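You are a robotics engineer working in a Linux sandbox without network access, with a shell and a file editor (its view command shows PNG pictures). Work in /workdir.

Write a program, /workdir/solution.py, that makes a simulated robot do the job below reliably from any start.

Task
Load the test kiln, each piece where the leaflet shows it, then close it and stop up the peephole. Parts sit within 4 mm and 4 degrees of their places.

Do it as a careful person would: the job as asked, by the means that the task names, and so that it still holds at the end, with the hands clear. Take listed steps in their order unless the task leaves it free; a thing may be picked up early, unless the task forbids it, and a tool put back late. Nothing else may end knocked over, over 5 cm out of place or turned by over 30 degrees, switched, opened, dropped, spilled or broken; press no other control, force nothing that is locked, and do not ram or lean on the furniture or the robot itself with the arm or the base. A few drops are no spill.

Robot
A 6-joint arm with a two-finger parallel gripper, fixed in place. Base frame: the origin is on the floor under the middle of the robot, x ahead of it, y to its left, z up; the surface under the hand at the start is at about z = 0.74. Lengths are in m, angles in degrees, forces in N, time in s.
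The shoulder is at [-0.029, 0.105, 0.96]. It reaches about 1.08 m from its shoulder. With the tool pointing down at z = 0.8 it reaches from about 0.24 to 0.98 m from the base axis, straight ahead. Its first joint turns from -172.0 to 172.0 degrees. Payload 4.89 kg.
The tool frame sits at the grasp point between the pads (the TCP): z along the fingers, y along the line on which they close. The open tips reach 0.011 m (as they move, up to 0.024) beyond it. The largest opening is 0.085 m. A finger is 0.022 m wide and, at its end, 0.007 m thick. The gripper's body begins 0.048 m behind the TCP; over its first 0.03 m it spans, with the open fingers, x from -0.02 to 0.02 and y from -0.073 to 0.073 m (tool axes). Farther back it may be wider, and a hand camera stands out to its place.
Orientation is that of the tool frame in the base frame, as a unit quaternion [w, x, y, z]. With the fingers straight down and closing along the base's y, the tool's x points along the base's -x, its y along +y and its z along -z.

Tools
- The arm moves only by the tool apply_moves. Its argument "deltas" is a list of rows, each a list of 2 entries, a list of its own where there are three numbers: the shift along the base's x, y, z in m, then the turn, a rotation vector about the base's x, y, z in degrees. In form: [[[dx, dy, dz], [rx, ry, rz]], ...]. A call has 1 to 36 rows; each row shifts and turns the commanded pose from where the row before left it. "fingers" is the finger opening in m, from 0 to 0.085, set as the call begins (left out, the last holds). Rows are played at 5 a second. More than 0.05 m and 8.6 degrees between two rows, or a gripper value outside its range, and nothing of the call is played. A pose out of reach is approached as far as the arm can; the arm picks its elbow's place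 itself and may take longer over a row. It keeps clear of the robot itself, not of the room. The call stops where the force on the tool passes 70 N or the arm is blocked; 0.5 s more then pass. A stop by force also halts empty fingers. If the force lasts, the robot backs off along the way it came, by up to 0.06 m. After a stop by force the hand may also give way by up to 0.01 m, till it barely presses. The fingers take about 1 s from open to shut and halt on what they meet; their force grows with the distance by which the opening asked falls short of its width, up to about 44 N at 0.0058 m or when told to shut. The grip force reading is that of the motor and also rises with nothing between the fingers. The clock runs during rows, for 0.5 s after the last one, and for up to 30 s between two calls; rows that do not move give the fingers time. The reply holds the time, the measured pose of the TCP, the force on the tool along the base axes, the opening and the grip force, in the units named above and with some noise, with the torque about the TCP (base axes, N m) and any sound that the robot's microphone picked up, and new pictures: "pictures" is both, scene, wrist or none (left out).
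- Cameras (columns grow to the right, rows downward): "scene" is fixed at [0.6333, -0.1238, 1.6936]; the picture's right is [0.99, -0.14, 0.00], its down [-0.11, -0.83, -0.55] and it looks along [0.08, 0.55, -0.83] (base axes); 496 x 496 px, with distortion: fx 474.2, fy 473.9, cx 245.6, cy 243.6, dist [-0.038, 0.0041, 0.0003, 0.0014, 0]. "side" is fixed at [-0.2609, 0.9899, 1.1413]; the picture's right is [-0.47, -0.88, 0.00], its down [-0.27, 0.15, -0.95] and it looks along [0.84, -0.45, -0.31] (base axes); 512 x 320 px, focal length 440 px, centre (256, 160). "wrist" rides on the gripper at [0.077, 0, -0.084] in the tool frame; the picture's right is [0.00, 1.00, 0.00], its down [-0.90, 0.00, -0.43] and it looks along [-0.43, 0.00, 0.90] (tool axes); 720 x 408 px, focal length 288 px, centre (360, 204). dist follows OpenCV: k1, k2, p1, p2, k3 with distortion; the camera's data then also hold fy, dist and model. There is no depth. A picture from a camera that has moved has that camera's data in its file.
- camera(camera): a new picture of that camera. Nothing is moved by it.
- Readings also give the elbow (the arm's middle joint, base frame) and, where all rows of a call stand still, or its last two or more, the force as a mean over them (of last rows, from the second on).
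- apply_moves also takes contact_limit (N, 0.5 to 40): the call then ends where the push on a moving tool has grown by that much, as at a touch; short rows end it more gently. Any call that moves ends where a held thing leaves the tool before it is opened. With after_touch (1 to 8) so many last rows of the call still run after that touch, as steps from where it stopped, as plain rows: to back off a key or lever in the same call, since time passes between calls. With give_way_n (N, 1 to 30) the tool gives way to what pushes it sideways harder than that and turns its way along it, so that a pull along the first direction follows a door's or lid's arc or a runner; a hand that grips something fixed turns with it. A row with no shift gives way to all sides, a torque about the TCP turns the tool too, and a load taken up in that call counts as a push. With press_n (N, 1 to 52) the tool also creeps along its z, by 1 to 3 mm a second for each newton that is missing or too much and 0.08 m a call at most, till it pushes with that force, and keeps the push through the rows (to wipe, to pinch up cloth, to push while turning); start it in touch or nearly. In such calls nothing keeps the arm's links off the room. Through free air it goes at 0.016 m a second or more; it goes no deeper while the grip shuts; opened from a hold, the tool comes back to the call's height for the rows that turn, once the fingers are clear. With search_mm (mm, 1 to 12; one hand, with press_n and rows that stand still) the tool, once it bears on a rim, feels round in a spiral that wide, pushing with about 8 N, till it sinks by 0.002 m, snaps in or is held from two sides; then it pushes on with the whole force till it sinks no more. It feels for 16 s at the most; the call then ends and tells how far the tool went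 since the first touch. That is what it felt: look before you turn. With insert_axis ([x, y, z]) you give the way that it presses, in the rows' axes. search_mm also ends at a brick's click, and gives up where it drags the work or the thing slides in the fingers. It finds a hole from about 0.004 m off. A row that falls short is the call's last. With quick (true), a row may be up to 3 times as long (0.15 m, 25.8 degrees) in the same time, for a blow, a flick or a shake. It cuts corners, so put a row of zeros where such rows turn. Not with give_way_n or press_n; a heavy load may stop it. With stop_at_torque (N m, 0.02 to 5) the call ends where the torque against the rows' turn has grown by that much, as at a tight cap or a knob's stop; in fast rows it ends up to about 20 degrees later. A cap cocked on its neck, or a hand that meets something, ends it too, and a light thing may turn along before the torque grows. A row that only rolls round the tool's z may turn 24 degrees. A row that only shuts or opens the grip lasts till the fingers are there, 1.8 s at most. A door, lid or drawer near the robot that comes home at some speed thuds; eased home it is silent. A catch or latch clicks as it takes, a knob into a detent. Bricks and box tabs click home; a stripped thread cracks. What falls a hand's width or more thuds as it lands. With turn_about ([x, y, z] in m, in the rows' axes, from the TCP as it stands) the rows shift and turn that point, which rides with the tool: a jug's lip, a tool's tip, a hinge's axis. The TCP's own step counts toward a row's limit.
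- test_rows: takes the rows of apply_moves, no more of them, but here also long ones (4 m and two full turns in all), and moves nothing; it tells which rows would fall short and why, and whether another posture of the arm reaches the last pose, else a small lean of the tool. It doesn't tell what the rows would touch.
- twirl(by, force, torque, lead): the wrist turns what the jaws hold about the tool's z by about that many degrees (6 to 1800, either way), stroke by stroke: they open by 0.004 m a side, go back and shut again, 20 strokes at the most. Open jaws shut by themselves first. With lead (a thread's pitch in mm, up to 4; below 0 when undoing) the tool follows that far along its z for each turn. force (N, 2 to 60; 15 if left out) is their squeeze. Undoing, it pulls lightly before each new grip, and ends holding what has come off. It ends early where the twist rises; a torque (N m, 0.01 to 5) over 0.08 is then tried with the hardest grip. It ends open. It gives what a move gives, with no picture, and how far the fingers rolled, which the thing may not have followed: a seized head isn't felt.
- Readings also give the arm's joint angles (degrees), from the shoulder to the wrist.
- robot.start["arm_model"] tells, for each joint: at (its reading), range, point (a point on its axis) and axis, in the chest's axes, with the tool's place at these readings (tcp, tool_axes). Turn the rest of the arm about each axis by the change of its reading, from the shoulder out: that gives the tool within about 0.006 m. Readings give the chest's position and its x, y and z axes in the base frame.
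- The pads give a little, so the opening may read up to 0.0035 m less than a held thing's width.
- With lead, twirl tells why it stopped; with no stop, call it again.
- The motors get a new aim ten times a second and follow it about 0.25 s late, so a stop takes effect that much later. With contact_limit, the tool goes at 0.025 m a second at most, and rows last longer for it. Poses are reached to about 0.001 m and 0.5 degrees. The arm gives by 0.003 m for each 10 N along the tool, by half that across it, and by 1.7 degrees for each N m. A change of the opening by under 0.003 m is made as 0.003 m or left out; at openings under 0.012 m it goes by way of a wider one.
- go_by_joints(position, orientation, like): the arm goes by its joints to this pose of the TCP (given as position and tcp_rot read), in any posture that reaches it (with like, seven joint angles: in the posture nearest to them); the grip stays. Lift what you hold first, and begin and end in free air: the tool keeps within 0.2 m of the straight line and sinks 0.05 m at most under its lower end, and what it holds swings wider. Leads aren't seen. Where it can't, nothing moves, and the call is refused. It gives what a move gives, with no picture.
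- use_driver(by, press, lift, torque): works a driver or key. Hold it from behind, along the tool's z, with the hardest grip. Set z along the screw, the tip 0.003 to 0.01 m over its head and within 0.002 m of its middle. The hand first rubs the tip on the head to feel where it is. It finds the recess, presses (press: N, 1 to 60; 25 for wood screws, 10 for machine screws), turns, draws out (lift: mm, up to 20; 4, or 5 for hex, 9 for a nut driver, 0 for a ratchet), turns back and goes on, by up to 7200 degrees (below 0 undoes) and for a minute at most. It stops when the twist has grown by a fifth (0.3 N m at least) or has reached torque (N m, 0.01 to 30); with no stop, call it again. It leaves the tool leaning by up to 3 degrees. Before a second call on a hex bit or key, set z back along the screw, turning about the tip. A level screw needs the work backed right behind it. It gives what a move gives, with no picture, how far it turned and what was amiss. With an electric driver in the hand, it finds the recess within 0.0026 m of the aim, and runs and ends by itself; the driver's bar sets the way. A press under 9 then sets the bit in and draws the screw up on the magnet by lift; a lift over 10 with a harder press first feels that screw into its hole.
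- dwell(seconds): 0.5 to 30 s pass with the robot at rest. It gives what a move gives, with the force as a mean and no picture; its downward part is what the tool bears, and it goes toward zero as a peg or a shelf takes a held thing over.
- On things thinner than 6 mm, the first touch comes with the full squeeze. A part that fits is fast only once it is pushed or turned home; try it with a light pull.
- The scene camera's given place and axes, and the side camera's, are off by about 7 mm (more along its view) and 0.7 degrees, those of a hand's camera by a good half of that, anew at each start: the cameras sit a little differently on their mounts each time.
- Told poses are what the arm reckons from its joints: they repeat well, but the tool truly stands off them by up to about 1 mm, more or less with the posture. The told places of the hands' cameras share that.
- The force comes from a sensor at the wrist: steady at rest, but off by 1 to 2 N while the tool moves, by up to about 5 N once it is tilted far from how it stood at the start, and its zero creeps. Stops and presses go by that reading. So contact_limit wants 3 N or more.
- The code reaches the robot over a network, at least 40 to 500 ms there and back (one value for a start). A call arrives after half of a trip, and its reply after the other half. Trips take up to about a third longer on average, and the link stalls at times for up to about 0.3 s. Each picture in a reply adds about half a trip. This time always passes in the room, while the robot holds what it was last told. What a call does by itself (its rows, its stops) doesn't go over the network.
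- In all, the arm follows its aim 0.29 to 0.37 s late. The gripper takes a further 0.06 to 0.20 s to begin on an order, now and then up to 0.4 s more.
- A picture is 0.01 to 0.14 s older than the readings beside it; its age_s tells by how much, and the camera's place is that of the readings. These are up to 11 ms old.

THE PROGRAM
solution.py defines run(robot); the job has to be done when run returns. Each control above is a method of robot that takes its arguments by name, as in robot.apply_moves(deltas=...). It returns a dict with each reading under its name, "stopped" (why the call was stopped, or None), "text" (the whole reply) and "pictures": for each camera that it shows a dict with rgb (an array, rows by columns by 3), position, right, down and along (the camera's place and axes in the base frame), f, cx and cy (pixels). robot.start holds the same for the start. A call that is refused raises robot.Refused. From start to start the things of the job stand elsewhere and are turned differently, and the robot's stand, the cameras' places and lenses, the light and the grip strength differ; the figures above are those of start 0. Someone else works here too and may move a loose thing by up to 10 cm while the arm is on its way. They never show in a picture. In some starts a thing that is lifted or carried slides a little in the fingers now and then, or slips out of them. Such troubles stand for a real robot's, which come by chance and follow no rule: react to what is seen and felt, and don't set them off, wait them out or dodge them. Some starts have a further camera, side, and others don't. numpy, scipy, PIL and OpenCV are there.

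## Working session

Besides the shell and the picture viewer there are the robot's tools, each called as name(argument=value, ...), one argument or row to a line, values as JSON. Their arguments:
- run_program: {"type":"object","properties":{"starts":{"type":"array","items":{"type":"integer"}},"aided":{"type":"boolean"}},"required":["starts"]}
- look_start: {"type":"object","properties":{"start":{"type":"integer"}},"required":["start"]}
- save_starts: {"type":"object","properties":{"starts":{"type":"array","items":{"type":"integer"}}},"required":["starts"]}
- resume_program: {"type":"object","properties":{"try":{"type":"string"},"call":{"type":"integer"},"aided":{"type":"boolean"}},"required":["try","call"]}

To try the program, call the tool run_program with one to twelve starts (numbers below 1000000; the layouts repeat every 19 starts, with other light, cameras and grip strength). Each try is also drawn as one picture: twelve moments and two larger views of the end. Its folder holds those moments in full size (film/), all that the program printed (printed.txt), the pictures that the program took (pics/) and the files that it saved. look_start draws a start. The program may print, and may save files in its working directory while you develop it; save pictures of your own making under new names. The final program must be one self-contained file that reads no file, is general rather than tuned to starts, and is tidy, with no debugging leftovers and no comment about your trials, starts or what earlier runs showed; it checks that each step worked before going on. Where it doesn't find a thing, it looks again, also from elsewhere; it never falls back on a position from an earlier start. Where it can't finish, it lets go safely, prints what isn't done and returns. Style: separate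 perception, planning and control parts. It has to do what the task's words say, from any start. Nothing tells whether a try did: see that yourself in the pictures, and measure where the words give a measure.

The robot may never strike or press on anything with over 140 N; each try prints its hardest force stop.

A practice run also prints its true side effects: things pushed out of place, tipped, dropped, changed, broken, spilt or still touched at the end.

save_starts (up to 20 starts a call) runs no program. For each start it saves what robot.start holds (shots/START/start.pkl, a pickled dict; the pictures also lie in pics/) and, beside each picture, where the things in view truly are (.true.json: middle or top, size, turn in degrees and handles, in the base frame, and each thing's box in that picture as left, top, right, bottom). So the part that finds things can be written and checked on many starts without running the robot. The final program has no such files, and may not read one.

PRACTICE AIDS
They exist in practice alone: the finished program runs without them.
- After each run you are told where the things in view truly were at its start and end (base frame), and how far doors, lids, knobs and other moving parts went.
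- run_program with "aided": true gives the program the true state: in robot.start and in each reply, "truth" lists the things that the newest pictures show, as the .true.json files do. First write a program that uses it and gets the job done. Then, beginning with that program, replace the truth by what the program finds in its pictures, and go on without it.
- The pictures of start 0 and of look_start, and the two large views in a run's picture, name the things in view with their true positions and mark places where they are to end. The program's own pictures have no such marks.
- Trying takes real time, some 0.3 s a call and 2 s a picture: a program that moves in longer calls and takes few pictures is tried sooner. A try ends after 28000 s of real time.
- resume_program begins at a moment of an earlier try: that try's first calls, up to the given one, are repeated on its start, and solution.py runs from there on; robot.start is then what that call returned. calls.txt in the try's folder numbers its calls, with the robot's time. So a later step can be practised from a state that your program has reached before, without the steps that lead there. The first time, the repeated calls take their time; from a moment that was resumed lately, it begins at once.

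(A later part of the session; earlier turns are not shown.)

```bash
cd /workdir && ls -la . src dev runs && wc -l src/*.py dev/*.py
```

```text
.:
total 76
drwxr-xr-x  9 agent agent  4096 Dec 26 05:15 .
drwxr-xr-x 22 root  root   4096 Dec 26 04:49 ..
drwxr-xr-x  2 agent agent  4096 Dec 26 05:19 dev
drwxr-xr-x  2 agent agent  4096 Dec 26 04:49 pics
drwxr-xr-x 19 agent agent  4096 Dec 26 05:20 runs
drwxr-xr-x 21 agent agent  4096 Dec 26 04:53 shots
-rw-r--r--  1 agent agent 36395 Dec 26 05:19 solution.py
drwxr-xr-x  2 agent agent  4096 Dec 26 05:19 src
drwxr-xr-x  3 agent agent  4096 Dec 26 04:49 start0
drwxr-xr-x  2 agent agent  4096 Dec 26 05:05 view

dev:
total 72
drwxr-xr-x 2 agent agent 4096 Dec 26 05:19 .
drwxr-xr-x 9 agent agent 4096 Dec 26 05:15 ..
-rw-r--r-- 1 agent agent 2661 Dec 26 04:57 base.py
-rw-r--r-- 1 agent agent 1331 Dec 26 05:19 collect.py
-rw-r--r-- 1 agent agent  691 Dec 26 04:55 ex1.py
-rw-r--r-- 1 agent agent 1732 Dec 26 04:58 ex2.py
-rw-r--r-- 1 agent agent 1851 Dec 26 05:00 ex3.py
-rw-r--r-- 1 agent agent 2635 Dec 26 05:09 ex4.py
-rw-r--r-- 1 agent agent  196 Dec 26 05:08 he14.pkl
-rw-r--r-- 1 agent agent  769 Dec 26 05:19 hook.py
-rw-r--r-- 1 agent agent 1361 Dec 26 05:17 lib.py
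-rw-r--r-- 1 agent agent  659 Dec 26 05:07 m1.pkl
-rw-r--r-- 1 agent agent 1274 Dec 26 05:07 m1.py
-rw-r--r-- 1 agent agent 3732 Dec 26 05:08 m2.py
-rw-r--r-- 1 agent agent 1905 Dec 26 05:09 m3.py
-rw-r--r-- 1 agent agent 5823 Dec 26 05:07 measure.py
-rw-r--r-- 1 agent agent 1201 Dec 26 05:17 t1.py

runs:
total 76
drwxr-xr-x 19 agent agent 4096 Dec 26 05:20 .
drwxr-xr-x  9 agent agent 4096 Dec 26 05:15 ..
drwxr-xr-x  4 agent agent 4096 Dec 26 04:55 002_start0
drwxr-xr-x  4 agent agent 4096 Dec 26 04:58 003_start7
drwxr-xr-x  4 agent agent 4096 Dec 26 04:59 004_start7
drwxr-xr-x  4 agent agent 4096 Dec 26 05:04 005_start14
drwxr-xr-x  4 agent agent 4096 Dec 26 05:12 006_start14
drwxr-xr-x  4 agent agent 4096 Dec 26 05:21 007_start0
drwxr-xr-x  4 agent agent 4096 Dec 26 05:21 007_start1
drwxr-xr-x  4 agent agent 4096 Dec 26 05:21 007_start10
drwxr-xr-x  4 agent agent 4096 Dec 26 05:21 007_start11
drwxr-xr-x  4 agent agent 4096 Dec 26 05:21 007_start2
drwxr-xr-x  4 agent agent 4096 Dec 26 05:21 007_start3
drwxr-xr-x  4 agent agent 4096 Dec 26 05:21 007_start4
drwxr-xr-x  4 agent agent 4096 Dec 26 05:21 007_start5
drwxr-xr-x  4 agent agent 4096 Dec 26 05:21 007_start6
drwxr-xr-x  4 agent agent 4096 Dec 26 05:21 007_start7
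drwxr-xr-x  4 agent agent 4096 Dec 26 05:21 007_start8
drwxr-xr-x  4 agent agent 4096 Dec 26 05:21 007_start9

src:
total 56
drwxr-xr-x 2 agent agent  4096 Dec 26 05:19 .
drwxr-xr-x 9 agent agent  4096 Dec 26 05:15 ..
-rw-r--r-- 1 agent agent  5388 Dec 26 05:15 a_geometry.py
-rw-r--r-- 1 agent agent  8559 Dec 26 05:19 b_catalogue.py
-rw-r--r-- 1 agent agent 13065 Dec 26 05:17 c_view.py
-rw-r--r-- 1 agent agent  4262 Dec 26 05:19 e_arm.py
-rw-r--r-- 1 agent agent  3021 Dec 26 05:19 g_control.py
  150 src/a_geometry.py
  175 src/b_catalogue.py
  271 src/c_view.py
   81 src/e_arm.py
   76 src/g_control.py
   56 dev/base.py
   19 dev/collect.py
   16 dev/ex1.py
   30 dev/ex2.py
   31 dev/ex3.py
   36 dev/ex4.py
   20 dev/hook.py
   18 dev/lib.py
   18 dev/m1.py
   48 dev/m2.py
   24 dev/m3.py
   94 dev/measure.py
   17 dev/t1.py
 1180 total
```

```bash
cd /workdir && cat src/a_geometry.py src/b_catalogue.py
```

```text
"""Load the test kiln as its leaflet shows, close it and stop up the peephole.

The file has five parts: geometry, the catalogue of things, perception, planning and control.
Poses are 4 x 4 matrices in the robot's base frame; lengths are in m and angles in degrees.
"""
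import functools
import itertools

import cv2
import numpy as np
from scipy.spatial import ConvexHull
from scipy.spatial.transform import Rotation

# ======================================================================================
# Geometry
# ======================================================================================

MM = 0.001
X, Y, Z = np.eye(3)


def shift(vector):
    """The pose that only shifts."""
    pose = np.eye(4)
    pose[:3, 3] = vector
    return pose


def turn(vector, about=(0.0, 0.0, 0.0)):
    """The pose that turns by a rotation vector about a point."""
    pose = np.eye(4)
    pose[:3, :3] = cv2.Rodrigues(np.radians(np.asarray(vector, float)))[0]
    pose[:3, 3] = about - pose[:3, :3] @ about
    return pose


def inverse(pose):
    result = np.eye(4)
    result[:3, :3] = pose[:3, :3].T
    result[:3, 3] = -pose[:3, :3].T @ pose[:3, 3]
    return result


def apply(pose, points):
    return np.asarray(points) @ pose[:3, :3].T + pose[:3, 3]


def turn_between(start, end):
    """The rotation vector, in base axes, that takes one orientation to another."""
    return Rotation.from_matrix(end[:3, :3] @ start[:3, :3].T).as_rotvec(degrees=True)


def blend(start, end, share):
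    """The pose part way along the straight move from start to end."""
    pose = turn(turn_between(start, end) * share, start[:3, 3]) @ start
    return shift((end[:3, 3] - start[:3, 3]) * share) @ pose


def length(vector):
    return float(np.linalg.norm(vector))


def unit(vectors):
    return vectors / (np.linalg.norm(vectors, axis=-1, keepdims=True) + 1e-12)


def bearing(vector):
    return float(np.degrees(np.arctan2(vector[1], vector[0])))


def angle_between(first, second):
    return float(np.degrees(np.arccos(np.clip(unit(first) @ unit(second), -1, 1))))


def box(x, y, z, top=None):
    """Corners of a box from three (low, high) spans in mm; `top` narrows its upper face."""
    faces = ((x, y, z[0]), (*(top or (x, y)), z[1]))
    return MM * np.array([(a, b, c) for xs, ys, c in faces for a in xs for b in ys], float)


def span(size, middle=0.0):
    return middle - size / 2, middle + size / 2


def lathe(profile, sides=36):
    """Corners of a round body about z from (radius, height) pairs in mm."""
    angles = np.arange(sides) * 2 * np.pi / sides
    return MM * np.vstack([np.c_[r * np.cos(angles), r * np.sin(angles), np.full(sides, z)]
                           for r, z in profile])


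def circle(radius, x, y, z):
    return lathe([(radius, z)]) + MM * np.array([x, y, 0])


def rectangle(x, y, z):
    return box(x, y, (z, z))[[0, 1, 3, 2]]


def along_segment(start, end, spacing):
    count = max(1, round(length(end - start) / spacing))
    return start + np.outer((np.arange(count) + 0.5) / count, end - start)


class Solid:
    """A convex body, with the colour that its surface has."""

    def __init__(self, corners, colour=None):
        self.corners = corners
        self.colour = colour
        self.hull = ConvexHull(corners)
        self.planes = np.unique(self.hull.equations.round(6), axis=0)

    def distance(self, points):
        """About how far points lie outside (negative: inside)."""
        return (points @ self.planes[:, :3].T + self.planes[:, 3]).max(axis=-1)

    def hides(self, points, eye, margin):
        """Which sight lines from points to the eye pass through the body, grown by margin."""
        outside = points @ self.planes[:, :3].T + self.planes[:, 3] - margin
        rate = (eye - points) @ self.planes[:, :3].T
        cross = -outside / np.where(np.abs(rate) < 1e-12, 1e-12, rate)
        enter = np.where(rate < 0, cross, 0).max(axis=1, initial=0)
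        leave = np.where(rate >= 0, cross, 1).min(axis=1, initial=1)
        return enter < leave

    def edges(self):
        """Each edge as its two ends and the normals of the two faces that meet there."""
        normals = self.hull.equations[:, :3]
        for face, neighbours in enumerate(self.hull.neighbors):
            for corner, other in enumerate(neighbours):
                if other > face and normals[face] @ normals[other] < 0.99999:
                    ends = self.corners[np.delete(self.hull.simplices[face], corner)]
                    yield ends[0], ends[1], normals[face], normals[other]

    def surface(self, spacing):
        """Points spread over the surface, corners and edges included, with their normals."""
        points, normals = [], []
        for triangle, plane in zip(self.corners[self.hull.simplices], self.hull.equations):
            sides = np.linalg.norm(triangle - np.roll(triangle, 1, axis=0), axis=1)
            count = int(np.ceil(2 * sides.max() / spacing))
            mix = np.array([(i, j, count - i - j) for i in range(count + 1)
                            for j in range(count + 1 - i)]) / count
            points.append(mix @ triangle)
            normals.append(np.tile(plane[:3], (len(mix), 1)))
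        points, normals = np.vstack(points), np.vstack(normals)
        keep = np.unique(np.floor(points / spacing + 0.25), axis=0, return_index=True)[1]
        return points[keep], normals[keep]


# ======================================================================================
# Catalogue: the shapes of the things and of the hand, and what the leaflet asks for
# ======================================================================================

TABLE_Z = 0.74
BODY_EDGE, PAINT_EDGE, PEN_LINE = range(3)


class Shape:
    """A kind of thing, standing on z = 0 of its own frame.

    `markings` are (closed outline, face normal, kind of edge); `bulk` is a coarse stand-in for
    the solids; `symmetry` is the least turn about z that leaves it the same (0: it is round).
    """

    def __init__(self, name, solids, markings=(), bulk=None, symmetry=360, spacing=2 * MM):
        self.name, self.solids, self.symmetry = name, solids, symmetry
        self.bulk = bulk or solids
        self.corners = np.vstack([solid.corners for solid in solids])
        self.height = self.corners[:, 2].max()
        self.middle = (self.corners.min(axis=0) + self.corners.max(axis=0)) / 2
        self.radius = np.linalg.norm(self.corners[:, :2], axis=1).max()
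        self.edges = self._sample_edges(markings, spacing)
        self.skin = self._sample_skin(2 * spacing)
        self.shell = np.vstack([solid.surface(3 * spacing)[0] for solid in self.bulk])

    def _exposed(self, points, solid):
        others = [other.distance(points) for other in self.solids if other is not solid]
        return np.min(others, axis=0) > 0.3 * MM if others else np.ones(len(points), bool)

    def _sample_edges(self, markings, spacing):
        """Rows of point, direction, the two face normals and the kind of edge."""
        def rows(start, end, first, second, kind):
            return [(*point, *unit(end - start), *first, *second, kind)
                    for point in along_segment(start, end, spacing)]

        found = []
        for solid in self.solids:
            own = np.array([row for edge in solid.edges() for row in rows(*edge, BODY_EDGE)])
            found.append(own[self._exposed(own[:, :3], solid)])
        for outline, normal, kind in markings:
            for start, end in zip(outline, np.roll(outline, -1, axis=0)):
                found.append(np.array(rows(start, end, normal, normal, kind)))
        return np.vstack(found)

    def _sample_skin(self, spacing):
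        """For each colour, the surface points that have it and their normals."""
        skin = {}
        for solid in self.solids:
            if solid.colour:
                points, normals = solid.surface(spacing)
                own = np.c_[points, normals][self._exposed(points, solid)]
                skin[solid.colour] = np.vstack([skin.get(solid.colour, own[:0]), own])
        return skin


def pot(name, colour, profile, mouth):
    radius, height = max(r for r, _ in profile), profile[-1][1]
    return Shape(name, [Solid(lathe(profile), colour)], [(circle(mouth, 0, 0, height), Z, PAINT_EDGE)],
                 bulk=[Solid(lathe([(radius, 0), (radius, height)], 16))], symmetry=0, spacing=3 * MM)


def peg(profile, x, z, sides=36):
    """A round body along y from (radius, y) pairs in mm."""
    return lathe(profile, sides)[:, [0, 2, 1]] + MM * np.array([x, 0, z])


def sheet(name, width):
    """A standing card that leans back from its foot, which runs along x."""
    return Shape(name, [Solid(apply(turn(-28 * X), box(span(width), (0, 2), (0, 300))), "pale")],
                 spacing=10 * MM)


LEDGE, FLOOR = 35, 43
PEEPHOLE = MM * np.array([36, -95, 74])
DISH_PROFILE = [(14, 0), (17.5, 3), (20, 7), (21.6, 13), (22, 22)]

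KILN = Shape(
    "kiln base",
    [Solid(box(span(196), span(196), (0, 21))),
     Solid(box(span(190), span(190), (21, LEDGE)), "pale"),
     Solid(np.vstack([box(span(144), span(144), (LEDGE, 39)), rectangle(span(136), span(136), FLOOR)]))],
    [(circle(16.4, x, 0, FLOOR + 0.4), Z, PEN_LINE) for x in (-31, 31)]
    + [(rectangle(span(120.7), span(17.7, y), FLOOR + 0.4), Z, PEN_LINE) for y in (-50, 50)],
    spacing=4 * MM)
FRONT_ARROW = MM * np.array([0, -106, 2])

PINK_DISH = pot("pink dish", "pink", DISH_PROFILE, 19)
YELLOW_DISH = pot("yellow dish", "yellow", DISH_PROFILE, 19)
CUP = pot("blue cup", "blue", [(16, 0), (18.7, 3), (20, 8), (20, 38)], 17)
VASE = pot("green vase", "green",
           [(14, 0), (17.5, 4), (20, 10), (21, 18), (19.8, 28), (17, 36), (14, 42)], 11)
BOWL = pot("purple bowl", "purple", [(14, 0), (17.5, 4), (20.5, 10), (22.5, 18), (23, 28)], 20)
PROP = Shape("prop", [Solid(box(span(120), span(18), (0, 38)), "rust")], symmetry=180, spacing=3 * MM)
SHELF = Shape("shelf", [Solid(box(span(52), span(124), (0, 8)), "pale")],
              [(circle(21, 0, y, 8.4), Z, PAINT_EDGE) for y in (-33, 33)], symmetry=180, spacing=3 * MM)
CONE_PACK = Shape(
    "cone pack",
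    [Solid(box(span(41.6), span(17.8), (0, 12)))]
    + [Solid(box(span(8, x), span(8), (12, 36), (span(2.5, x), span(2.5))), "rust") for x in (-13, 0, 13)],
    bulk=[Solid(box(span(42), span(18), (0, 12))),
          Solid(box(span(34), span(8), (12, 36), (span(29), span(3))))],
    symmetry=180, spacing=1.5 * MM)
WALL = Shape(
    "wall section",
    [Solid(box(span(190), span(22, y), (0, 110)), "pale") for y in (-84, 84)]
    + [Solid(box(span(22, x), span(146), (0, 110)), "pale") for x in (-84, 84)]
    + [Solid(box(span(30, x), span(24), (82, 97)), "black") for x in (-110, 110)],
    [(peg([(8, -95)], 36, 74), -Y, PAINT_EDGE)], spacing=5 * MM)
LID = Shape(
    "lid",
    [Solid(box(span(190), span(190), (7, 25))),
     Solid(lathe([(10.4, 25), (10.4, 35)])),
     Solid(lathe([(15.7, 35), (15.7, 50), (14.5, 52)]), "black")],
    bulk=[Solid(box(span(190), span(190), (0, 25))), Solid(lathe([(16, 25), (16, 52)], 16))],
    symmetry=90, spacing=3 * MM)
BUNG = Shape(
    "bung",
    [Solid(box(span(23.6), (-24.8, -0.5), (0, 23.6)), "rust"),
     Solid(peg([(7, -0.5), (7, 22), (5, 25)], 0, 12), "rust")],
    bulk=[Solid(box(span(24), (-25, -0.5), (0, 24))), Solid(peg([(7, -0.5), (7, 25)], 0, 12, 8))],
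    spacing=1.5 * MM)
LEAFLET, PLAN_CARD = sheet("leaflet", 420), sheet("loading plan", 200)

# The leaflet's steps in their order, with the places (mm) of its loading plan.
# The kiln's frame has x to the right and y to the back, away from the red arrow.
TIER = FLOOR + 38
STEPS = [(shape, shift(MM * np.array(place))) for shape, place in [
    (PINK_DISH, (-31, 0, FLOOR)), (YELLOW_DISH, (31, 0, FLOOR)),
    (PROP, (0, 50.5, FLOOR)), (PROP, (0, -50.5, FLOOR)),
    (SHELF, (-35, 0, TIER)), (SHELF, (35, 0, TIER)),
    (VASE, (35, 33, TIER + 8)), (CUP, (-35, 33, TIER + 8)),
    (CONE_PACK, (35, -33, TIER + 8)), (BOWL, (-35, -33, TIER + 8)),
    (WALL, (0, 0, LEDGE)), (LID, (0, 0, LEDGE + 110 - 7)),
    (BUNG, (36, -94.5, LEDGE + 74 - 12))]]

WIDEST_OPENING = 0.085
CAMERA_AT = np.array([0.077, 0.0, -0.084])
CAMERA_ALONG = unit(np.array([-0.43, 0.0, 0.903]))


def finger_reach(opening):
    """How far the fingertips stand beyond the TCP; they swing forward as they close."""
    return 0.92 * np.sqrt(0.0572 ** 2 - (opening / 2 - 0.0049) ** 2) - 0.0286


@functools.cache
def fingers(opening_mm):
    """The solids of both fingers and their linkage, in the tool frame."""
    inner, tip = opening_mm / 2, finger_reach(opening_mm * MM) / MM

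    def slab(half_width, outline):
        return MM * np.array([(x, y, z) for x in (-half_width, half_width) for y, z in outline])

    parts = [slab(11, [(inner, tip), (inner + 7.5, tip), (inner + 7.5, tip - 38), (inner, tip - 38)]),
             slab(8, [(inner + 7, tip - 1), (inner + 15, tip - 16), (inner + 16, tip - 38),
                      (inner + 7, tip - 38)]),
             slab(14, [(inner + 1, tip - 38), (inner + 17, tip - 34), (inner + 33, tip - 47),
                       (inner + 33, tip - 57), (inner + 1, tip - 52)]),
             slab(20, [(inner + 1, tip - 46), (inner + 31, tip - 52), (inner / 2 + 52, -76),
                       (36, -92), (6, -80)])]
    return [Solid(part * (1, side, 1)) for part in parts for side in (1, -1)]


@functools.cache
def hand_points(opening_mm):
    """Points all over the hand, its camera and the wrist, in the tool frame."""
    camera = apply(shift(CAMERA_AT) @ turn(-25.5 * Y), box(span(34), span(50), (-32, 4)))
    body = [lathe([(39, -190), (39, -90), (32, -62)], 12), lathe([(60, -300), (60, -190)], 12),
            box((0, 80), span(30), (-135, -110)), camera]
    return np.vstack([solid.surface(6 * MM if i < 4 else 10 * MM)[0]
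                      for i, solid in enumerate(fingers(opening_mm))]
                     + [Solid(part).surface(18 * MM)[0] for part in body])
```

```bash
cd /workdir && cat src/c_view.py src/e_arm.py src/g_control.py
```

```text
# ======================================================================================
# Perception
# ======================================================================================

class Thing:
    """A shape at a pose."""

    def __init__(self, shape, pose):
        self.shape, self.pose = shape, pose

    @property
    def middle(self):
        return apply(self.pose, self.shape.middle)


def sample(image, pixels):
    """The image's values at (column, row) places, interpolated."""
    flat = (np.reshape(pixels, (-1, 2)) - 0.5).astype(np.float32)
    width = 1024
    padded = np.zeros((len(flat) // width + 1, width, 2), np.float32)
    padded.reshape(-1, 2)[:len(flat)] = flat
    values = cv2.remap(image, padded, None, cv2.INTER_LINEAR, borderMode=cv2.BORDER_REPLICATE)
    return values.reshape(-1, *image.shape[2:])[:len(flat)].reshape(*pixels.shape[:-1], *image.shape[2:])


class Lens:
    """What is learnt about a camera: how it sits on its mount, and how grey looks to it."""

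    def __init__(self):
        self.mount = np.eye(4)
        self.grey = np.ones(3)


class View:
    """One picture with its camera; for the hand's camera also the tool's pose and opening."""

    def __init__(self, picture, lens, tool=None, opening=None):
        rgb = np.asarray(picture["rgb"])
        self.focal = np.array([picture["f"], picture.get("fy", picture["f"])])
        self.centre = np.array([picture["cx"], picture["cy"]])
        if picture.get("dist") is not None:
            matrix = np.vstack([np.c_[np.diag(self.focal), self.centre - 0.5], Z])
            rgb = cv2.undistort(rgb, matrix, np.asarray(picture["dist"], float))
        self.image = cv2.GaussianBlur(rgb.astype(np.float32), (0, 0), 0.7)
        self.size = np.array(rgb.shape[1::-1])
        self.told = shift(picture["position"])
        self.told[:3, :3] = Rotation.from_matrix(
            np.c_[picture["right"], picture["down"], picture["along"]]).as_matrix()
        self.lens, self.tool = lens, tool
        self.fingers = [] if tool is None else fingers(round(opening / MM))

    @property
    def camera(self):
        return self.told @ self.lens.mount

    @property
    def eye(self):
        return self.camera[:3, 3]

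    def project(self, points):
        local = apply(inverse(self.camera), points)
        return local[..., :2] / np.maximum(local[..., 2:], 1e-3) * self.focal + self.centre

    def on_level(self, pixels, z):
        """Where the sight lines of pixels meet the level z (very far away if they don't)."""
        flat = (np.asarray(pixels, float) - self.centre) / self.focal
        rays = np.concatenate([flat, np.ones_like(flat[..., :1])], axis=-1) @ self.camera[:3, :3].T
        return self.eye + rays * (z - self.eye[2]) / np.minimum(rays[..., 2:], -1e-3)

    def pixel_size(self, point):
        return max(apply(inverse(self.camera), point)[2], 0.03) / self.focal[0]

    def frames(self, pixels, border=3):
        return ((pixels > border) & (pixels < self.size - border)).all(axis=-1)

    def shows(self, points, others=()):
        """Which points lie in the picture, hidden neither by the fingers nor by other things."""
        seen = self.frames(self.project(points))
        blockers = [(self.tool, self.fingers, 1.2 * MM)] if self.fingers else []
        blockers += [(other.pose, other.shape.bulk, -0.8 * MM) for other in others]
        for pose, solids, margin in blockers:
            back = inverse(pose)
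            local, eye = apply(back, points), apply(back, self.eye)
            for solid in solids:
                seen[seen] = ~solid.hides(local[seen], eye, margin)
        return seen

    def edge_maps(self):
        """How clear an edge runs through each pixel (0 to 1), for eight directions."""
        scale = self.image.mean(axis=2, keepdims=True) + 25
        across = cv2.Sobel(self.image, cv2.CV_32F, 1, 0) / 4 / scale
        down = cv2.Sobel(self.image, cv2.CV_32F, 0, 1) / 4 / scale
        xx, xy, yy = (across * across).sum(axis=2), (across * down).sum(axis=2), (down * down).sum(axis=2)
        strength = np.sqrt(xx + yy)
        clarity = strength / (strength + 0.12)
        direction = 0.5 * np.arctan2(2 * xy, xx - yy)
        return np.stack([cv2.GaussianBlur(clarity * np.cos(direction - k * np.pi / 8) ** 8, (0, 0), 0.8)
                         for k in range(8)])


class Outline:
    """The edges of a thing that a view should show, as points with their normals in the picture."""

    def __init__(self, thing, view, others=(), most=None):
        rows = thing.shape.edges
        eye = apply(inverse(thing.pose), view.eye)
        sight = unit(eye - rows[:, :3])
        first, second = (sight * rows[:, 6:9]).sum(axis=1), (sight * rows[:, 9:12]).sum(axis=1)
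        sharp = ((rows[:, 6:9] * rows[:, 9:12]).sum(axis=1) < 0.6) | (rows[:, 12] != BODY_EDGE)
        wanted = ((first > 0) != (second > 0)) | (sharp & (first > 0.12) & (second > 0.12))
        rows = rows[wanted & (np.abs((sight * rows[:, 3:6]).sum(axis=1)) < 0.93)]
        if most and len(rows) > most:
            rows = rows[np.linspace(0, len(rows) - 1, most).astype(int)]
        if len(thing.shape.solids) > 1:
            for solid in thing.shape.solids:
                rows = rows[~solid.hides(rows[:, :3], eye, -0.3 * MM)]
        whole = max(len(rows), 1)
        rows = rows[view.shows(apply(thing.pose, rows[:, :3]), others)]
        self.view, self.share = view, len(rows) / whole
        self.local, self.kinds = rows[:, :3], rows[:, 12]
        self.pixels = view.project(apply(thing.pose, self.local))
        ahead = view.project(apply(thing.pose, self.local + 0.1 * MM * rows[:, 3:6]))
        self.normals = unit(ahead - self.pixels)[:, ::-1] * (-1, 1)

    def match(self, reach):
        """Find the picture's edge near each point: its offset in pixels and its clarity (0 to 1)."""
        steps = np.arange(-np.ceil(reach) - 2.5, np.ceil(reach) + 2.6, 0.5)
        across = self.pixels[:, None] + steps[:, None] * self.normals[:, None]
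        beside = self.normals[:, None, ::-1] * (-1, 1)
        profile = sum(sample(self.view.image, across + side * beside) for side in (-1, 0, 1)) / 3
        step = np.linalg.norm(profile[:, 6:-2] - profile[:, 2:-6], axis=2)
        dip = 2 * ((profile[:, 8:] + profile[:, :-8]) / 2 - profile[:, 4:-4]).mean(axis=2).clip(0)
        strength = np.where(self.kinds[:, None] == PEN_LINE, dip, step)
        strength /= profile.mean(axis=(1, 2))[:, None] + 25
        before, here, after = strength[:, :-2], strength[:, 1:-1], strength[:, 2:]
        clarity = np.where((here >= before) & (here > after), here ** 2 / (here ** 2 + 0.07 ** 2), 0)
        offsets = steps[5:-5] + 0.25 * (before - after) / np.minimum(before - 2 * here + after, -1e-9)
        merit = clarity * np.sqrt(here) * np.exp(-0.5 * (steps[5:-5] / reach) ** 2)
        best = np.arange(len(merit)), merit.argmax(axis=1)
        return np.where(clarity[best] > 0, offsets[best], 0), clarity[best]

    def misfit(self, pose):
        """How far the points move along their normals if the thing is at this pose."""
        return ((self.view.project(apply(pose, self.local)) - self.pixels) * self.normals).sum(axis=1)


def nudge(steps):
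    """A small pose from three shifts in mm and three turns in degrees."""
    return shift(steps[:3] * MM) @ turn(steps[3:])


def solve_step(outlines, reach, misfits, amounts, spreads):
    """One robust least-squares step that brings outlines onto the edges of their pictures.

    `misfits(amounts)` gives the outlines' moves; `spreads` tell how far each amount may stray.
    """
    offsets, clarity = np.concatenate([outline.match(reach) for outline in outlines], axis=1)
    now = misfits(amounts)
    slopes = np.stack([(misfits(amounts + 0.01 * axis) - now) / 0.01 for axis in np.eye(len(amounts))], 1)
    stiffness = np.diag(2.0 / np.square(spreads))
    change = np.zeros(len(amounts))
    for scale in (reach, reach / 2, reach / 4, reach / 4):
        weights = clarity / (1 + ((offsets - now - slopes @ change) / max(scale, 0.4)) ** 2)
        weighted = slopes.T * weights
        change = np.linalg.solve(weighted @ slopes + stiffness,
                                 weighted @ (offsets - now) - stiffness @ amounts)
    return amounts + change


STANDING = np.array([30, 30, 0.5, 0.01, 0.01, 30])


def refine(thing, views, others=(), spreads=STANDING, axes=None, reaches=(4, 3, 2, 1.5)):
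    """Fit a thing to the edges in the views; `spreads` (mm, degrees) hold along the given axes."""
    pivot = (thing.pose @ shift(thing.shape.middle)) if axes is None else axes

    def pose_for(amounts):
        return pivot @ nudge(amounts) @ inverse(pivot) @ thing.pose

    amounts = np.zeros(6)
    for reach in reaches:
        outlines = [Outline(Thing(thing.shape, pose_for(amounts)), view, others) for view in views]
        outlines = [outline for outline in outlines if len(outline.local) > 5]
        if outlines:
            amounts = solve_step(
                outlines, reach,
                lambda tried: np.concatenate([o.misfit(pose_for(tried)) for o in outlines]),
                amounts, spreads)
    return Thing(thing.shape, pose_for(amounts))


def edge_support(thing, view, others=()):
    """The share of a thing's expected edges that the picture has, and the share in view at all."""
    outline = Outline(thing, view, others)
    if len(outline.local) < 10:
        return 0.0, 0.0
    offsets, clarity = outline.match(1.5)
    return float(np.mean(clarity * np.exp(-0.5 * (offsets / 0.9) ** 2))), outline.share


def calibrate(kiln, views, others=()):
    """Fit the kiln base and the hand camera's seat on its mount together; gives the base."""
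    lens = views[0].lens
    spreads = np.array([100, 100, 3, 0.01, 0.01, 30, 5, 5, 5, 0.8, 0.8, 0.8])

    def settle(amounts):
        lens.mount = nudge(amounts[6:])
        return kiln.pose @ nudge(amounts[:6])

    def misfits(amounts):
        pose = settle(amounts)
        return np.concatenate([outline.misfit(pose) for outline in outlines])

    amounts = np.zeros(12)
    for reach in (10, 8, 6, 4, 3, 2, 1.5):
        base = Thing(KILN, settle(amounts))
        outlines = [Outline(base, view, others) for view in views]
        outlines = [outline for outline in outlines if outline.share > 0.3]
        amounts = solve_step(outlines, reach, misfits, amounts, spreads)
    return Thing(KILN, settle(amounts))


def standing_at(x, y, yaw, z=TABLE_Z):
    return shift((x, y, z)) @ turn(yaw * Z)


def guess_kiln(view, hand):
    """Guesses at the kiln base, best first: evenly bright squares of its size, in darker
    surroundings, on the side of the robot where the hand is."""
    cell, half = 0.006, 200
    axis = np.arange(-half, half + 1) * cell
    grid = np.stack([*np.meshgrid(axis, axis), np.full((len(axis),) * 2, LEDGE * MM)], axis=-1)
    light = np.log(view.image.mean(axis=2) + 20)
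    guesses = []
    for yaw in range(0, 90, 6):
        points = apply(standing_at(0, 0, yaw), grid)
        pixels = view.project(points)
        flat = sample(light, pixels)
        core, near, wide = (cv2.blur(flat, (size, size)) for size in (27, 35, 43))
        ring = (wide * 43 ** 2 - near * 35 ** 2) / (43 ** 2 - 35 ** 2)
        merit = core - ring - 0.7 * np.sqrt(np.abs(cv2.blur(flat ** 2, (27, 27)) - core ** 2))
        distance = np.linalg.norm(points[..., :2], axis=-1)
        behind = unit(points[..., :2]) @ unit(hand[:2]) < 0
        merit[~view.frames(pixels, 10) | (distance > 1.1) | (distance < 0.3) | behind] = -1
        peaks = (merit >= cv2.dilate(merit, np.ones((21, 21)))) & (merit > 0.1)
        guesses += [(value, *point[:2], yaw) for value, point in zip(merit[peaks], points[peaks])]
    kept = []
    for value, x, y, yaw in sorted(guesses, reverse=True):
        if len(kept) < 4 and all(length(other.pose[:2, 3] - (x, y)) > 0.08 for _, other in kept):
            fitted = [refine(Thing(KILN, standing_at(x, y, yaw + more)), [view]) for more in (0, 90)]
            supports = [edge_support(kiln, view)[0] for kiln in fitted]
            kept.append((value * max(supports), fitted[np.argmax(supports)]))
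    return [kiln for _, kiln in sorted(kept, key=lambda entry: -entry[0])]


def face_front(kiln, views):
    """Turn the square base by quarter turns until its red arrow marks the front."""
    def merit(pose):
        spots = apply(pose, FRONT_ARROW + MM * np.array([(0, 0, 0), (3, 2, 0), (-3, 2, 0)]))
        redness = [0.0]
        for view in views:
            if view.shows(spots, [Thing(KILN, pose)]).all():
                red, green, blue = (sample(view.image, view.project(spots)) / view.lens.grey).T + 0.05
                redness.append(np.median(np.log(2 * red / (green + blue))))
        marks = np.mean([edge_support(Thing(KILN, pose), view)[0] for view in views])
        return np.mean(sorted(redness)[-3:]) + 3 * marks + 0.3 * pose[:2, 1] @ unit(pose[:2, 3])

    return Thing(KILN, max((kiln.pose @ turn(yaw * Z) for yaw in (0, 90, 180, 270)), key=merit))


# ======================================================================================
# Planning
# ======================================================================================

class Kinematics:
    """The six joints of the arm, in the posture that it starts in (elbow up, wrist outward)."""

    def __init__(self, start):
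        model = start["arm_model"]
        point, axis = np.array(model["point"]), np.array(model["axis"])
        self.hub = np.array(start["chest position"]) + point[0]
        self.upper = length(np.cross(point[3] - point[1], axis[1]))
        self.fore = length(np.cross(point[4] - point[3], axis[1]))
        self.aside = (point[5] - point[0]) @ axis[1]
        self.wrist = (point[5] - point[6]) @ axis[5]
        self.hand = (np.array(model["tcp"]) - point[5]) @ axis[6]
        self.limits = np.delete(np.array(model["range"]), 2, axis=0)

    def joints(self, pose, spare=0.0):
        """The joint angles for a tool pose, or None; `spare` is the reach to keep in hand."""
        x, z = pose[:3, 0], pose[:3, 2]
        centre = pose[:3, 3] - self.hand * z - self.hub
        radius = np.hypot(centre[0], centre[1])
        if radius < 0.3:
            return None
        pan = np.arctan2(centre[1], centre[0]) - np.arcsin(self.aside / radius)
        out, side = np.array([np.cos(pan), np.sin(pan), 0]), np.array([-np.sin(pan), np.cos(pan), 0])
        link = unit(np.cross(z, side))
        wrist = centre - self.wrist * link
        stretch = length(wrist)
        if stretch > self.upper + self.fore - spare:
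            return None
        elbow = np.arccos(min((stretch ** 2 - self.upper ** 2 - self.fore ** 2)
                              / (2 * self.upper * self.fore), 0.999))
        lift = (np.arctan2(wrist @ out, wrist[2])
                - np.arctan2(self.fore * np.sin(elbow), self.upper + self.fore * np.cos(elbow)))
        pitch = np.arctan2(-link[2], link @ out)
        roll = np.arctan2(np.cross(x, link) @ z, -link @ x)
        angles = np.degrees([pan, lift, elbow, lift + elbow - pitch, np.arccos(z @ side), roll])
        inside = (angles > self.limits[:, 0]) & (angles < self.limits[:, 1])
        return angles if inside.all() else None

    def reaches(self, pose, spare=6 * MM):
        """Whether the pose is in reach with some stretch and some roll to spare."""
        angles = self.joints(pose, spare)
        return angles is not None and abs(angles[5]) < self.limits[5, 1] - 1000 * spare

    def pose(self, angles):
        pan, lift, elbow, bend, swing, roll = np.radians(angles)
        out, side = np.array([np.cos(pan), np.sin(pan), 0]), np.array([-np.sin(pan), np.cos(pan), 0])
        link = np.cos(lift + elbow - bend) * out - np.sin(lift + elbow - bend) * Z
        z = np.cos(swing) * side + np.sin(swing) * np.cross(side, link)
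        x = -np.cos(roll) * link - np.sin(roll) * np.cross(z, link)
        pose = shift(self.hub + self.upper * (np.sin(lift) * out + np.cos(lift) * Z)
                     + self.fore * (np.sin(lift + elbow) * out + np.cos(lift + elbow) * Z)
                     + self.aside * side + self.wrist * link + self.hand * z)
        pose[:3, :3] = np.c_[x, np.cross(z, x), z]
        return pose

    def sweep(self, start, end):
        """Poses from start to end with all joints turning evenly, so that none meets its stop."""
        first, last = self.joints(start, -5 * MM), self.joints(end)
        if first is None or last is None:
            return [start, end]
        count = 2 + int(max(length(end[:3, 3] - start[:3, 3]) / 0.03, np.abs(last - first).max() / 10))
        inner = [self.pose(first + (last - first) * share) for share in np.linspace(0, 1, count)[1:-1]]
        return [start, *inner, end]


def hand_pose(place, heading, lean=0.0):
    """Fingers down and the camera facing the heading; a lean tips the fingers that way too."""
    return shift(place) @ turn(heading * Z) @ turn((180 - lean) * Y)


def viewpoint(target, heading, lean, distance):
    """The tool pose whose camera shows the target in the part of the picture free of fingers."""
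    pose = hand_pose((0, 0, 0), heading, lean)
    sight = apply(turn(14 * Y), CAMERA_ALONG)
    return shift(target - apply(pose, CAMERA_AT + distance * sight)) @ pose


# ======================================================================================
# Control
# ======================================================================================

class Trouble(Exception):
    """A step went wrong in a way that another attempt may mend."""


def row_between(start, end):
    return [(end[:3, 3] - start[:3, 3]).tolist(), turn_between(start, end).tolist()]


def rows_along(poses, step):
    """Rows that follow the poses, `step` apart at most, with a soft start and a soft stop."""
    costs = [max(length(b[:3, 3] - a[:3, 3]) / step, length(turn_between(a, b)) / 7.5, 1e-6)
             for a, b in itertools.pairwise(poses)]
    marks = np.r_[0, np.cumsum(costs)]
    for count in itertools.count(1):
        speeds = np.minimum(np.minimum(np.arange(1, count + 1), np.arange(count, 0, -1)) / 3, 1)
        if speeds.sum() >= marks[-1]:
            break
    places = np.interp(np.cumsum(speeds) / speeds.sum() * marks[-1], marks, np.arange(len(poses)))
    legs = np.minimum(places.astype(int), len(poses) - 2)
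    stops = [blend(poses[leg], poses[leg + 1], place - leg) for leg, place in zip(legs, places)]
    return [row_between(a, b) for a, b in itertools.pairwise([poses[0], *stops])]


class Arm:
    """Moves, grips and pictures. Every move starts from the measured pose."""

    STILL = [[0, 0, 0], [0, 0, 0]]

    def __init__(self, robot):
        self.robot = robot
        self.reading = robot.start
        self.lens = Lens()

    @property
    def pose(self):
        pose = shift(self.reading["position"])
        pose[:3, :3] = Rotation.from_quat(np.roll(self.reading["tcp_rot"], -1)).as_matrix()
        return pose

    @property
    def opening(self):
        return self.reading["gripper_width"]

    def play(self, rows, **options):
        """Play rows until they end or are stopped; tells whether they were stopped."""
        for first in range(0, len(rows), 36):
            self.reading = self.robot.apply_moves(deltas=rows[first:first + 36], **options)
            if self.reading["stopped"]:
                return True
        return False

    def follow(self, poses, step=0.04, opening=None):
        """Go through the poses in free air and end precisely at the last."""
        options = {} if opening is None else {"fingers": float(opening)}
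        goal = poses[-1]
        for _ in range(3):
            if self.play(rows_along([self.pose, *poses], step), **options):
                raise Trouble(f"a move was stopped ({self.reading['stopped']})")
            miss = max(length(goal[:3, 3] - self.pose[:3, 3]) / MM, 2 * length(turn_between(self.pose, goal)))
            if miss < 0.8:
                return
            if miss > 30:
                break
            poses, options = [goal], {}
        if miss > 4:
            raise Trouble("the arm did not get to its pose")

    def look(self):
        picture = self.robot.camera(camera="wrist")["pictures"]["wrist"]
        return View(picture, self.lens, self.pose, self.opening)
```

```bash
cd /workdir && cat dev/lib.py dev/hook.py dev/collect.py dev/base.py
```

```text
import glob, pickle, json, sys, time
for _f in sorted(glob.glob('/workdir/src/*.py')): exec(compile(open(_f).read(), _f, 'exec'))
def quat_pose(r):
    q=r['tcp_rot'];T=shift(r['position']);T[:3,:3]=Rotation.from_quat([q[1],q[2],q[3],q[0]]).as_matrix();return T
def grid(ims,n,f):
    ims=list(ims)
    while len(ims)%n: ims.append(ims[0]*0)
    cv2.imwrite(f,np.vstack([np.hstack(ims[j:j+n]) for j in range(0,len(ims),n)])[...,::-1].clip(0,255).astype(np.uint8))
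def overlay(view,things,others=(),k=1,col=(0,255,255)):
    im=cv2.resize(view.image.clip(0,255).astype(np.uint8),None,fx=k,fy=k,interpolation=cv2.INTER_CUBIC)
    for t in things:
        for p in Outline(t,view,[o for o in others if o is not t]).pixels: cv2.circle(im,tuple(((p*k-.5)*16).astype(int)),9,col,-1,cv2.LINE_AA,4)
    return im
def zoom(view,thing,others=(),size=240,scale=1.5,label=''):
    c=view.project(thing.middle);k=size/2/(scale*max(thing.shape.radius,thing.shape.height/2)/view.pixel_size(thing.middle))
    M=np.array([[-k,0,size/2+k*(c[0]-.5)],[0,-k,size/2+k*(c[1]-.5)]]);im=cv2.warpAffine(view.image.clip(0,255).astype(np.uint8),M,(size,size),flags=cv2.INTER_CUBIC)
    for q in Outline(thing,view,others).pixels: cv2.circle(im,tuple(((M@[q[0]-.5,q[1]-.5,1])*16).astype(int)),10,(0,255,255),-1,cv2.LINE_AA,4)
    cv2.putText(im,label,(3,14),0,.45,(255,255,0),1);return im

# ---- dev hook
import pickle, traceback, time
class _Log:
    def __init__(s, robot): s._r = robot; s.start = robot.start; s.Refused = robot.Refused; s.shots = []; s.last = robot.start; s.n = 0
    def __getattr__(s, name):
        f = getattr(s._r, name)
        def call(**kw):
            r = f(**kw); s.n += 1
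            if 'position' in r: s.last = r
            for cam, p in (r.get('pictures') or {}).items():
                s.shots.append(dict(cam=cam, pic=p, n=s.n, r={k: s.last[k] for k in ('position', 'tcp_rot', 'gripper_width', 't')}, truth=r.get('truth')))
            return r
        return call
_run = run
def run(robot):
    global _L
    _L = _Log(robot)
    try: _run(_L)
    finally: pickle.dump((robot.start, _L.shots), open('log.pkl', 'wb'))
def run(robot):
    arm = Arm(robot); kin = Kinematics(robot.start)
    def visit(options):
        for p in options:
            if kin.reaches(p):
                arm.follow(kin.sweep(arm.pose, p), opening=.085); return arm.look()
        print('unreachable')
    scene = View(robot.start['pictures']['scene'], Lens())
    k = guess_kiln(scene, arm.pose[:3, 3])[0]
    h = bearing(k.pose[:3, 3]); c = apply(k.pose, FLOOR * MM * Z)
    v = visit(viewpoint(c, h, lean, .36) for lean in (0, 10, 20))
    k = guess_kiln(v, arm.pose[:3, 3])[0]; k = face_front(k, [v]); c = apply(k.pose, FLOOR * MM * Z); h = bearing(k.pose[:, 1])
    views = [v]
    for dh, lean, d in ((-140, -15, .25), (-70, 0, .26), (0, -12, .24), (70, 0, .26), (140, -15, .25)):
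        views.append(visit(viewpoint(c, h + dh, lean + more, d) for more in (0, 8, -8, 16, -16)))
    for x, dh, lean in ((-.2, 0, 30), (-.45, 15, 5), (-.2, 0, 0), (.2, 0, 0), (.45, -15, 5), (.25, 0, 30)):
        visit(hand_pose(apply(k.pose, (x, -.07 - back, .31)), h + dh, lean + more) for back, more in ((0, 0), (0, 6), (.03, 6), (.06, 10), (.1, 15)))
    k = calibrate(k, [v for v in views if v]); k = face_front(k, views)
    print(k.pose[:3, 3].round(4), round(bearing(k.pose[:, 0]), 2), (arm.lens.mount[:3, 3] / MM).round(1), turn_between(np.eye(4), arm.lens.mount).round(2))
import numpy as np, cv2, pickle, json
from scipy.spatial.transform import Rotation as Rot

CAM_P = np.array([0.077, 0, -0.084])
def quat_R(q): return Rot.from_quat([q[1], q[2], q[3], q[0]]).as_matrix()
def rz(a): return Rot.from_euler('z', a, degrees=True).as_matrix()
def ry(a): return Rot.from_euler('y', a, degrees=True).as_matrix()
def rx(a): return Rot.from_euler('x', a, degrees=True).as_matrix()
DOWN = np.diag([-1., 1, -1])
def tool_R(heading, lean=0):
    """fingers down, camera looking toward heading; lean>0 tips the fingers toward heading"""
    return rz(heading) @ ry(-lean) @ DOWN

class Arm:
    def __init__(s, robot):
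        s.r = robot; s.last = robot.start
        s.p = np.array(s.last['position']); s.R = quat_R(s.last['tcp_rot'])
        s.shots = []
    def go(s, p, R=None, step=0.04, **kw):
        R = s.R if R is None else R
        p = np.array(p, float)
        d = p - s.p; rv = Rot.from_matrix(R @ s.R.T).as_rotvec(degrees=True)
        n = max(1, int(np.ceil(max(np.linalg.norm(d) / step, np.linalg.norm(rv) / 8))))
        rows = [[list(d / n), list(rv / n)]] * n
        while rows:
            s.last = s.r.apply_moves(deltas=rows[:36], **kw); rows = rows[36:]
        s.p, s.R = p, R
        err = np.array(s.last['position']) - p
        if s.last['stopped'] or np.linalg.norm(err) > .003:
            print('  go', np.round(p, 3), 'err', np.round(err, 4), s.last['stopped'])
            s.p = np.array(s.last['position']); s.R = quat_R(s.last['tcp_rot'])
        return s.last
    def shot(s, cam='wrist'):
        r = s.r.camera(camera=cam)
        s.shots.append(r); return r
    def look(s, target, heading, lean, dist):
        R = tool_R(heading, lean)
        along = R @ np.array([-0.43, 0, 0.903])
        p = np.array(target) - along * dist - R @ CAM_P
        s.go(p, R); return s.shot()

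def ik(p, R, A=np.array([0.06, 0, 0.96]), L1=0.425, L2=0.392, D4=0.134, D5=0.1, D6=0.242):
    z = R[:, 2]; c = np.asarray(p) - D6 * z - A
    rho = np.hypot(c[0], c[1])
    if rho < D4 + .05: return None
    q1 = np.arctan2(c[1], c[0]) - np.arcsin(D4 / rho)
    e = np.array([np.cos(q1), np.sin(q1), 0]); n = np.array([-e[1], e[0], 0])
    w = np.cross(z, n); w /= np.linalg.norm(w)
    w1 = c - D5 * w; r, h = w1 @ e, w1[2]; d = np.hypot(r, h)
    if d > L1 + L2: return None
    q4 = np.arccos((d * d - L1 * L1 - L2 * L2) / (2 * L1 * L2))
    q2 = np.arctan2(r, h) - np.arctan2(L2 * np.sin(q4), L1 + L2 * np.cos(q4))
    pitch = np.arctan2(-w[2], w @ e)
    q6 = np.arccos(z @ n)
    q7 = np.arctan2(np.cross(-w, R[:, 0]) @ z, -w @ R[:, 0])
    return np.degrees([q1, q2, 0, q4, q2 + q4 - pitch, q6, q7]), L1 + L2 - d
```

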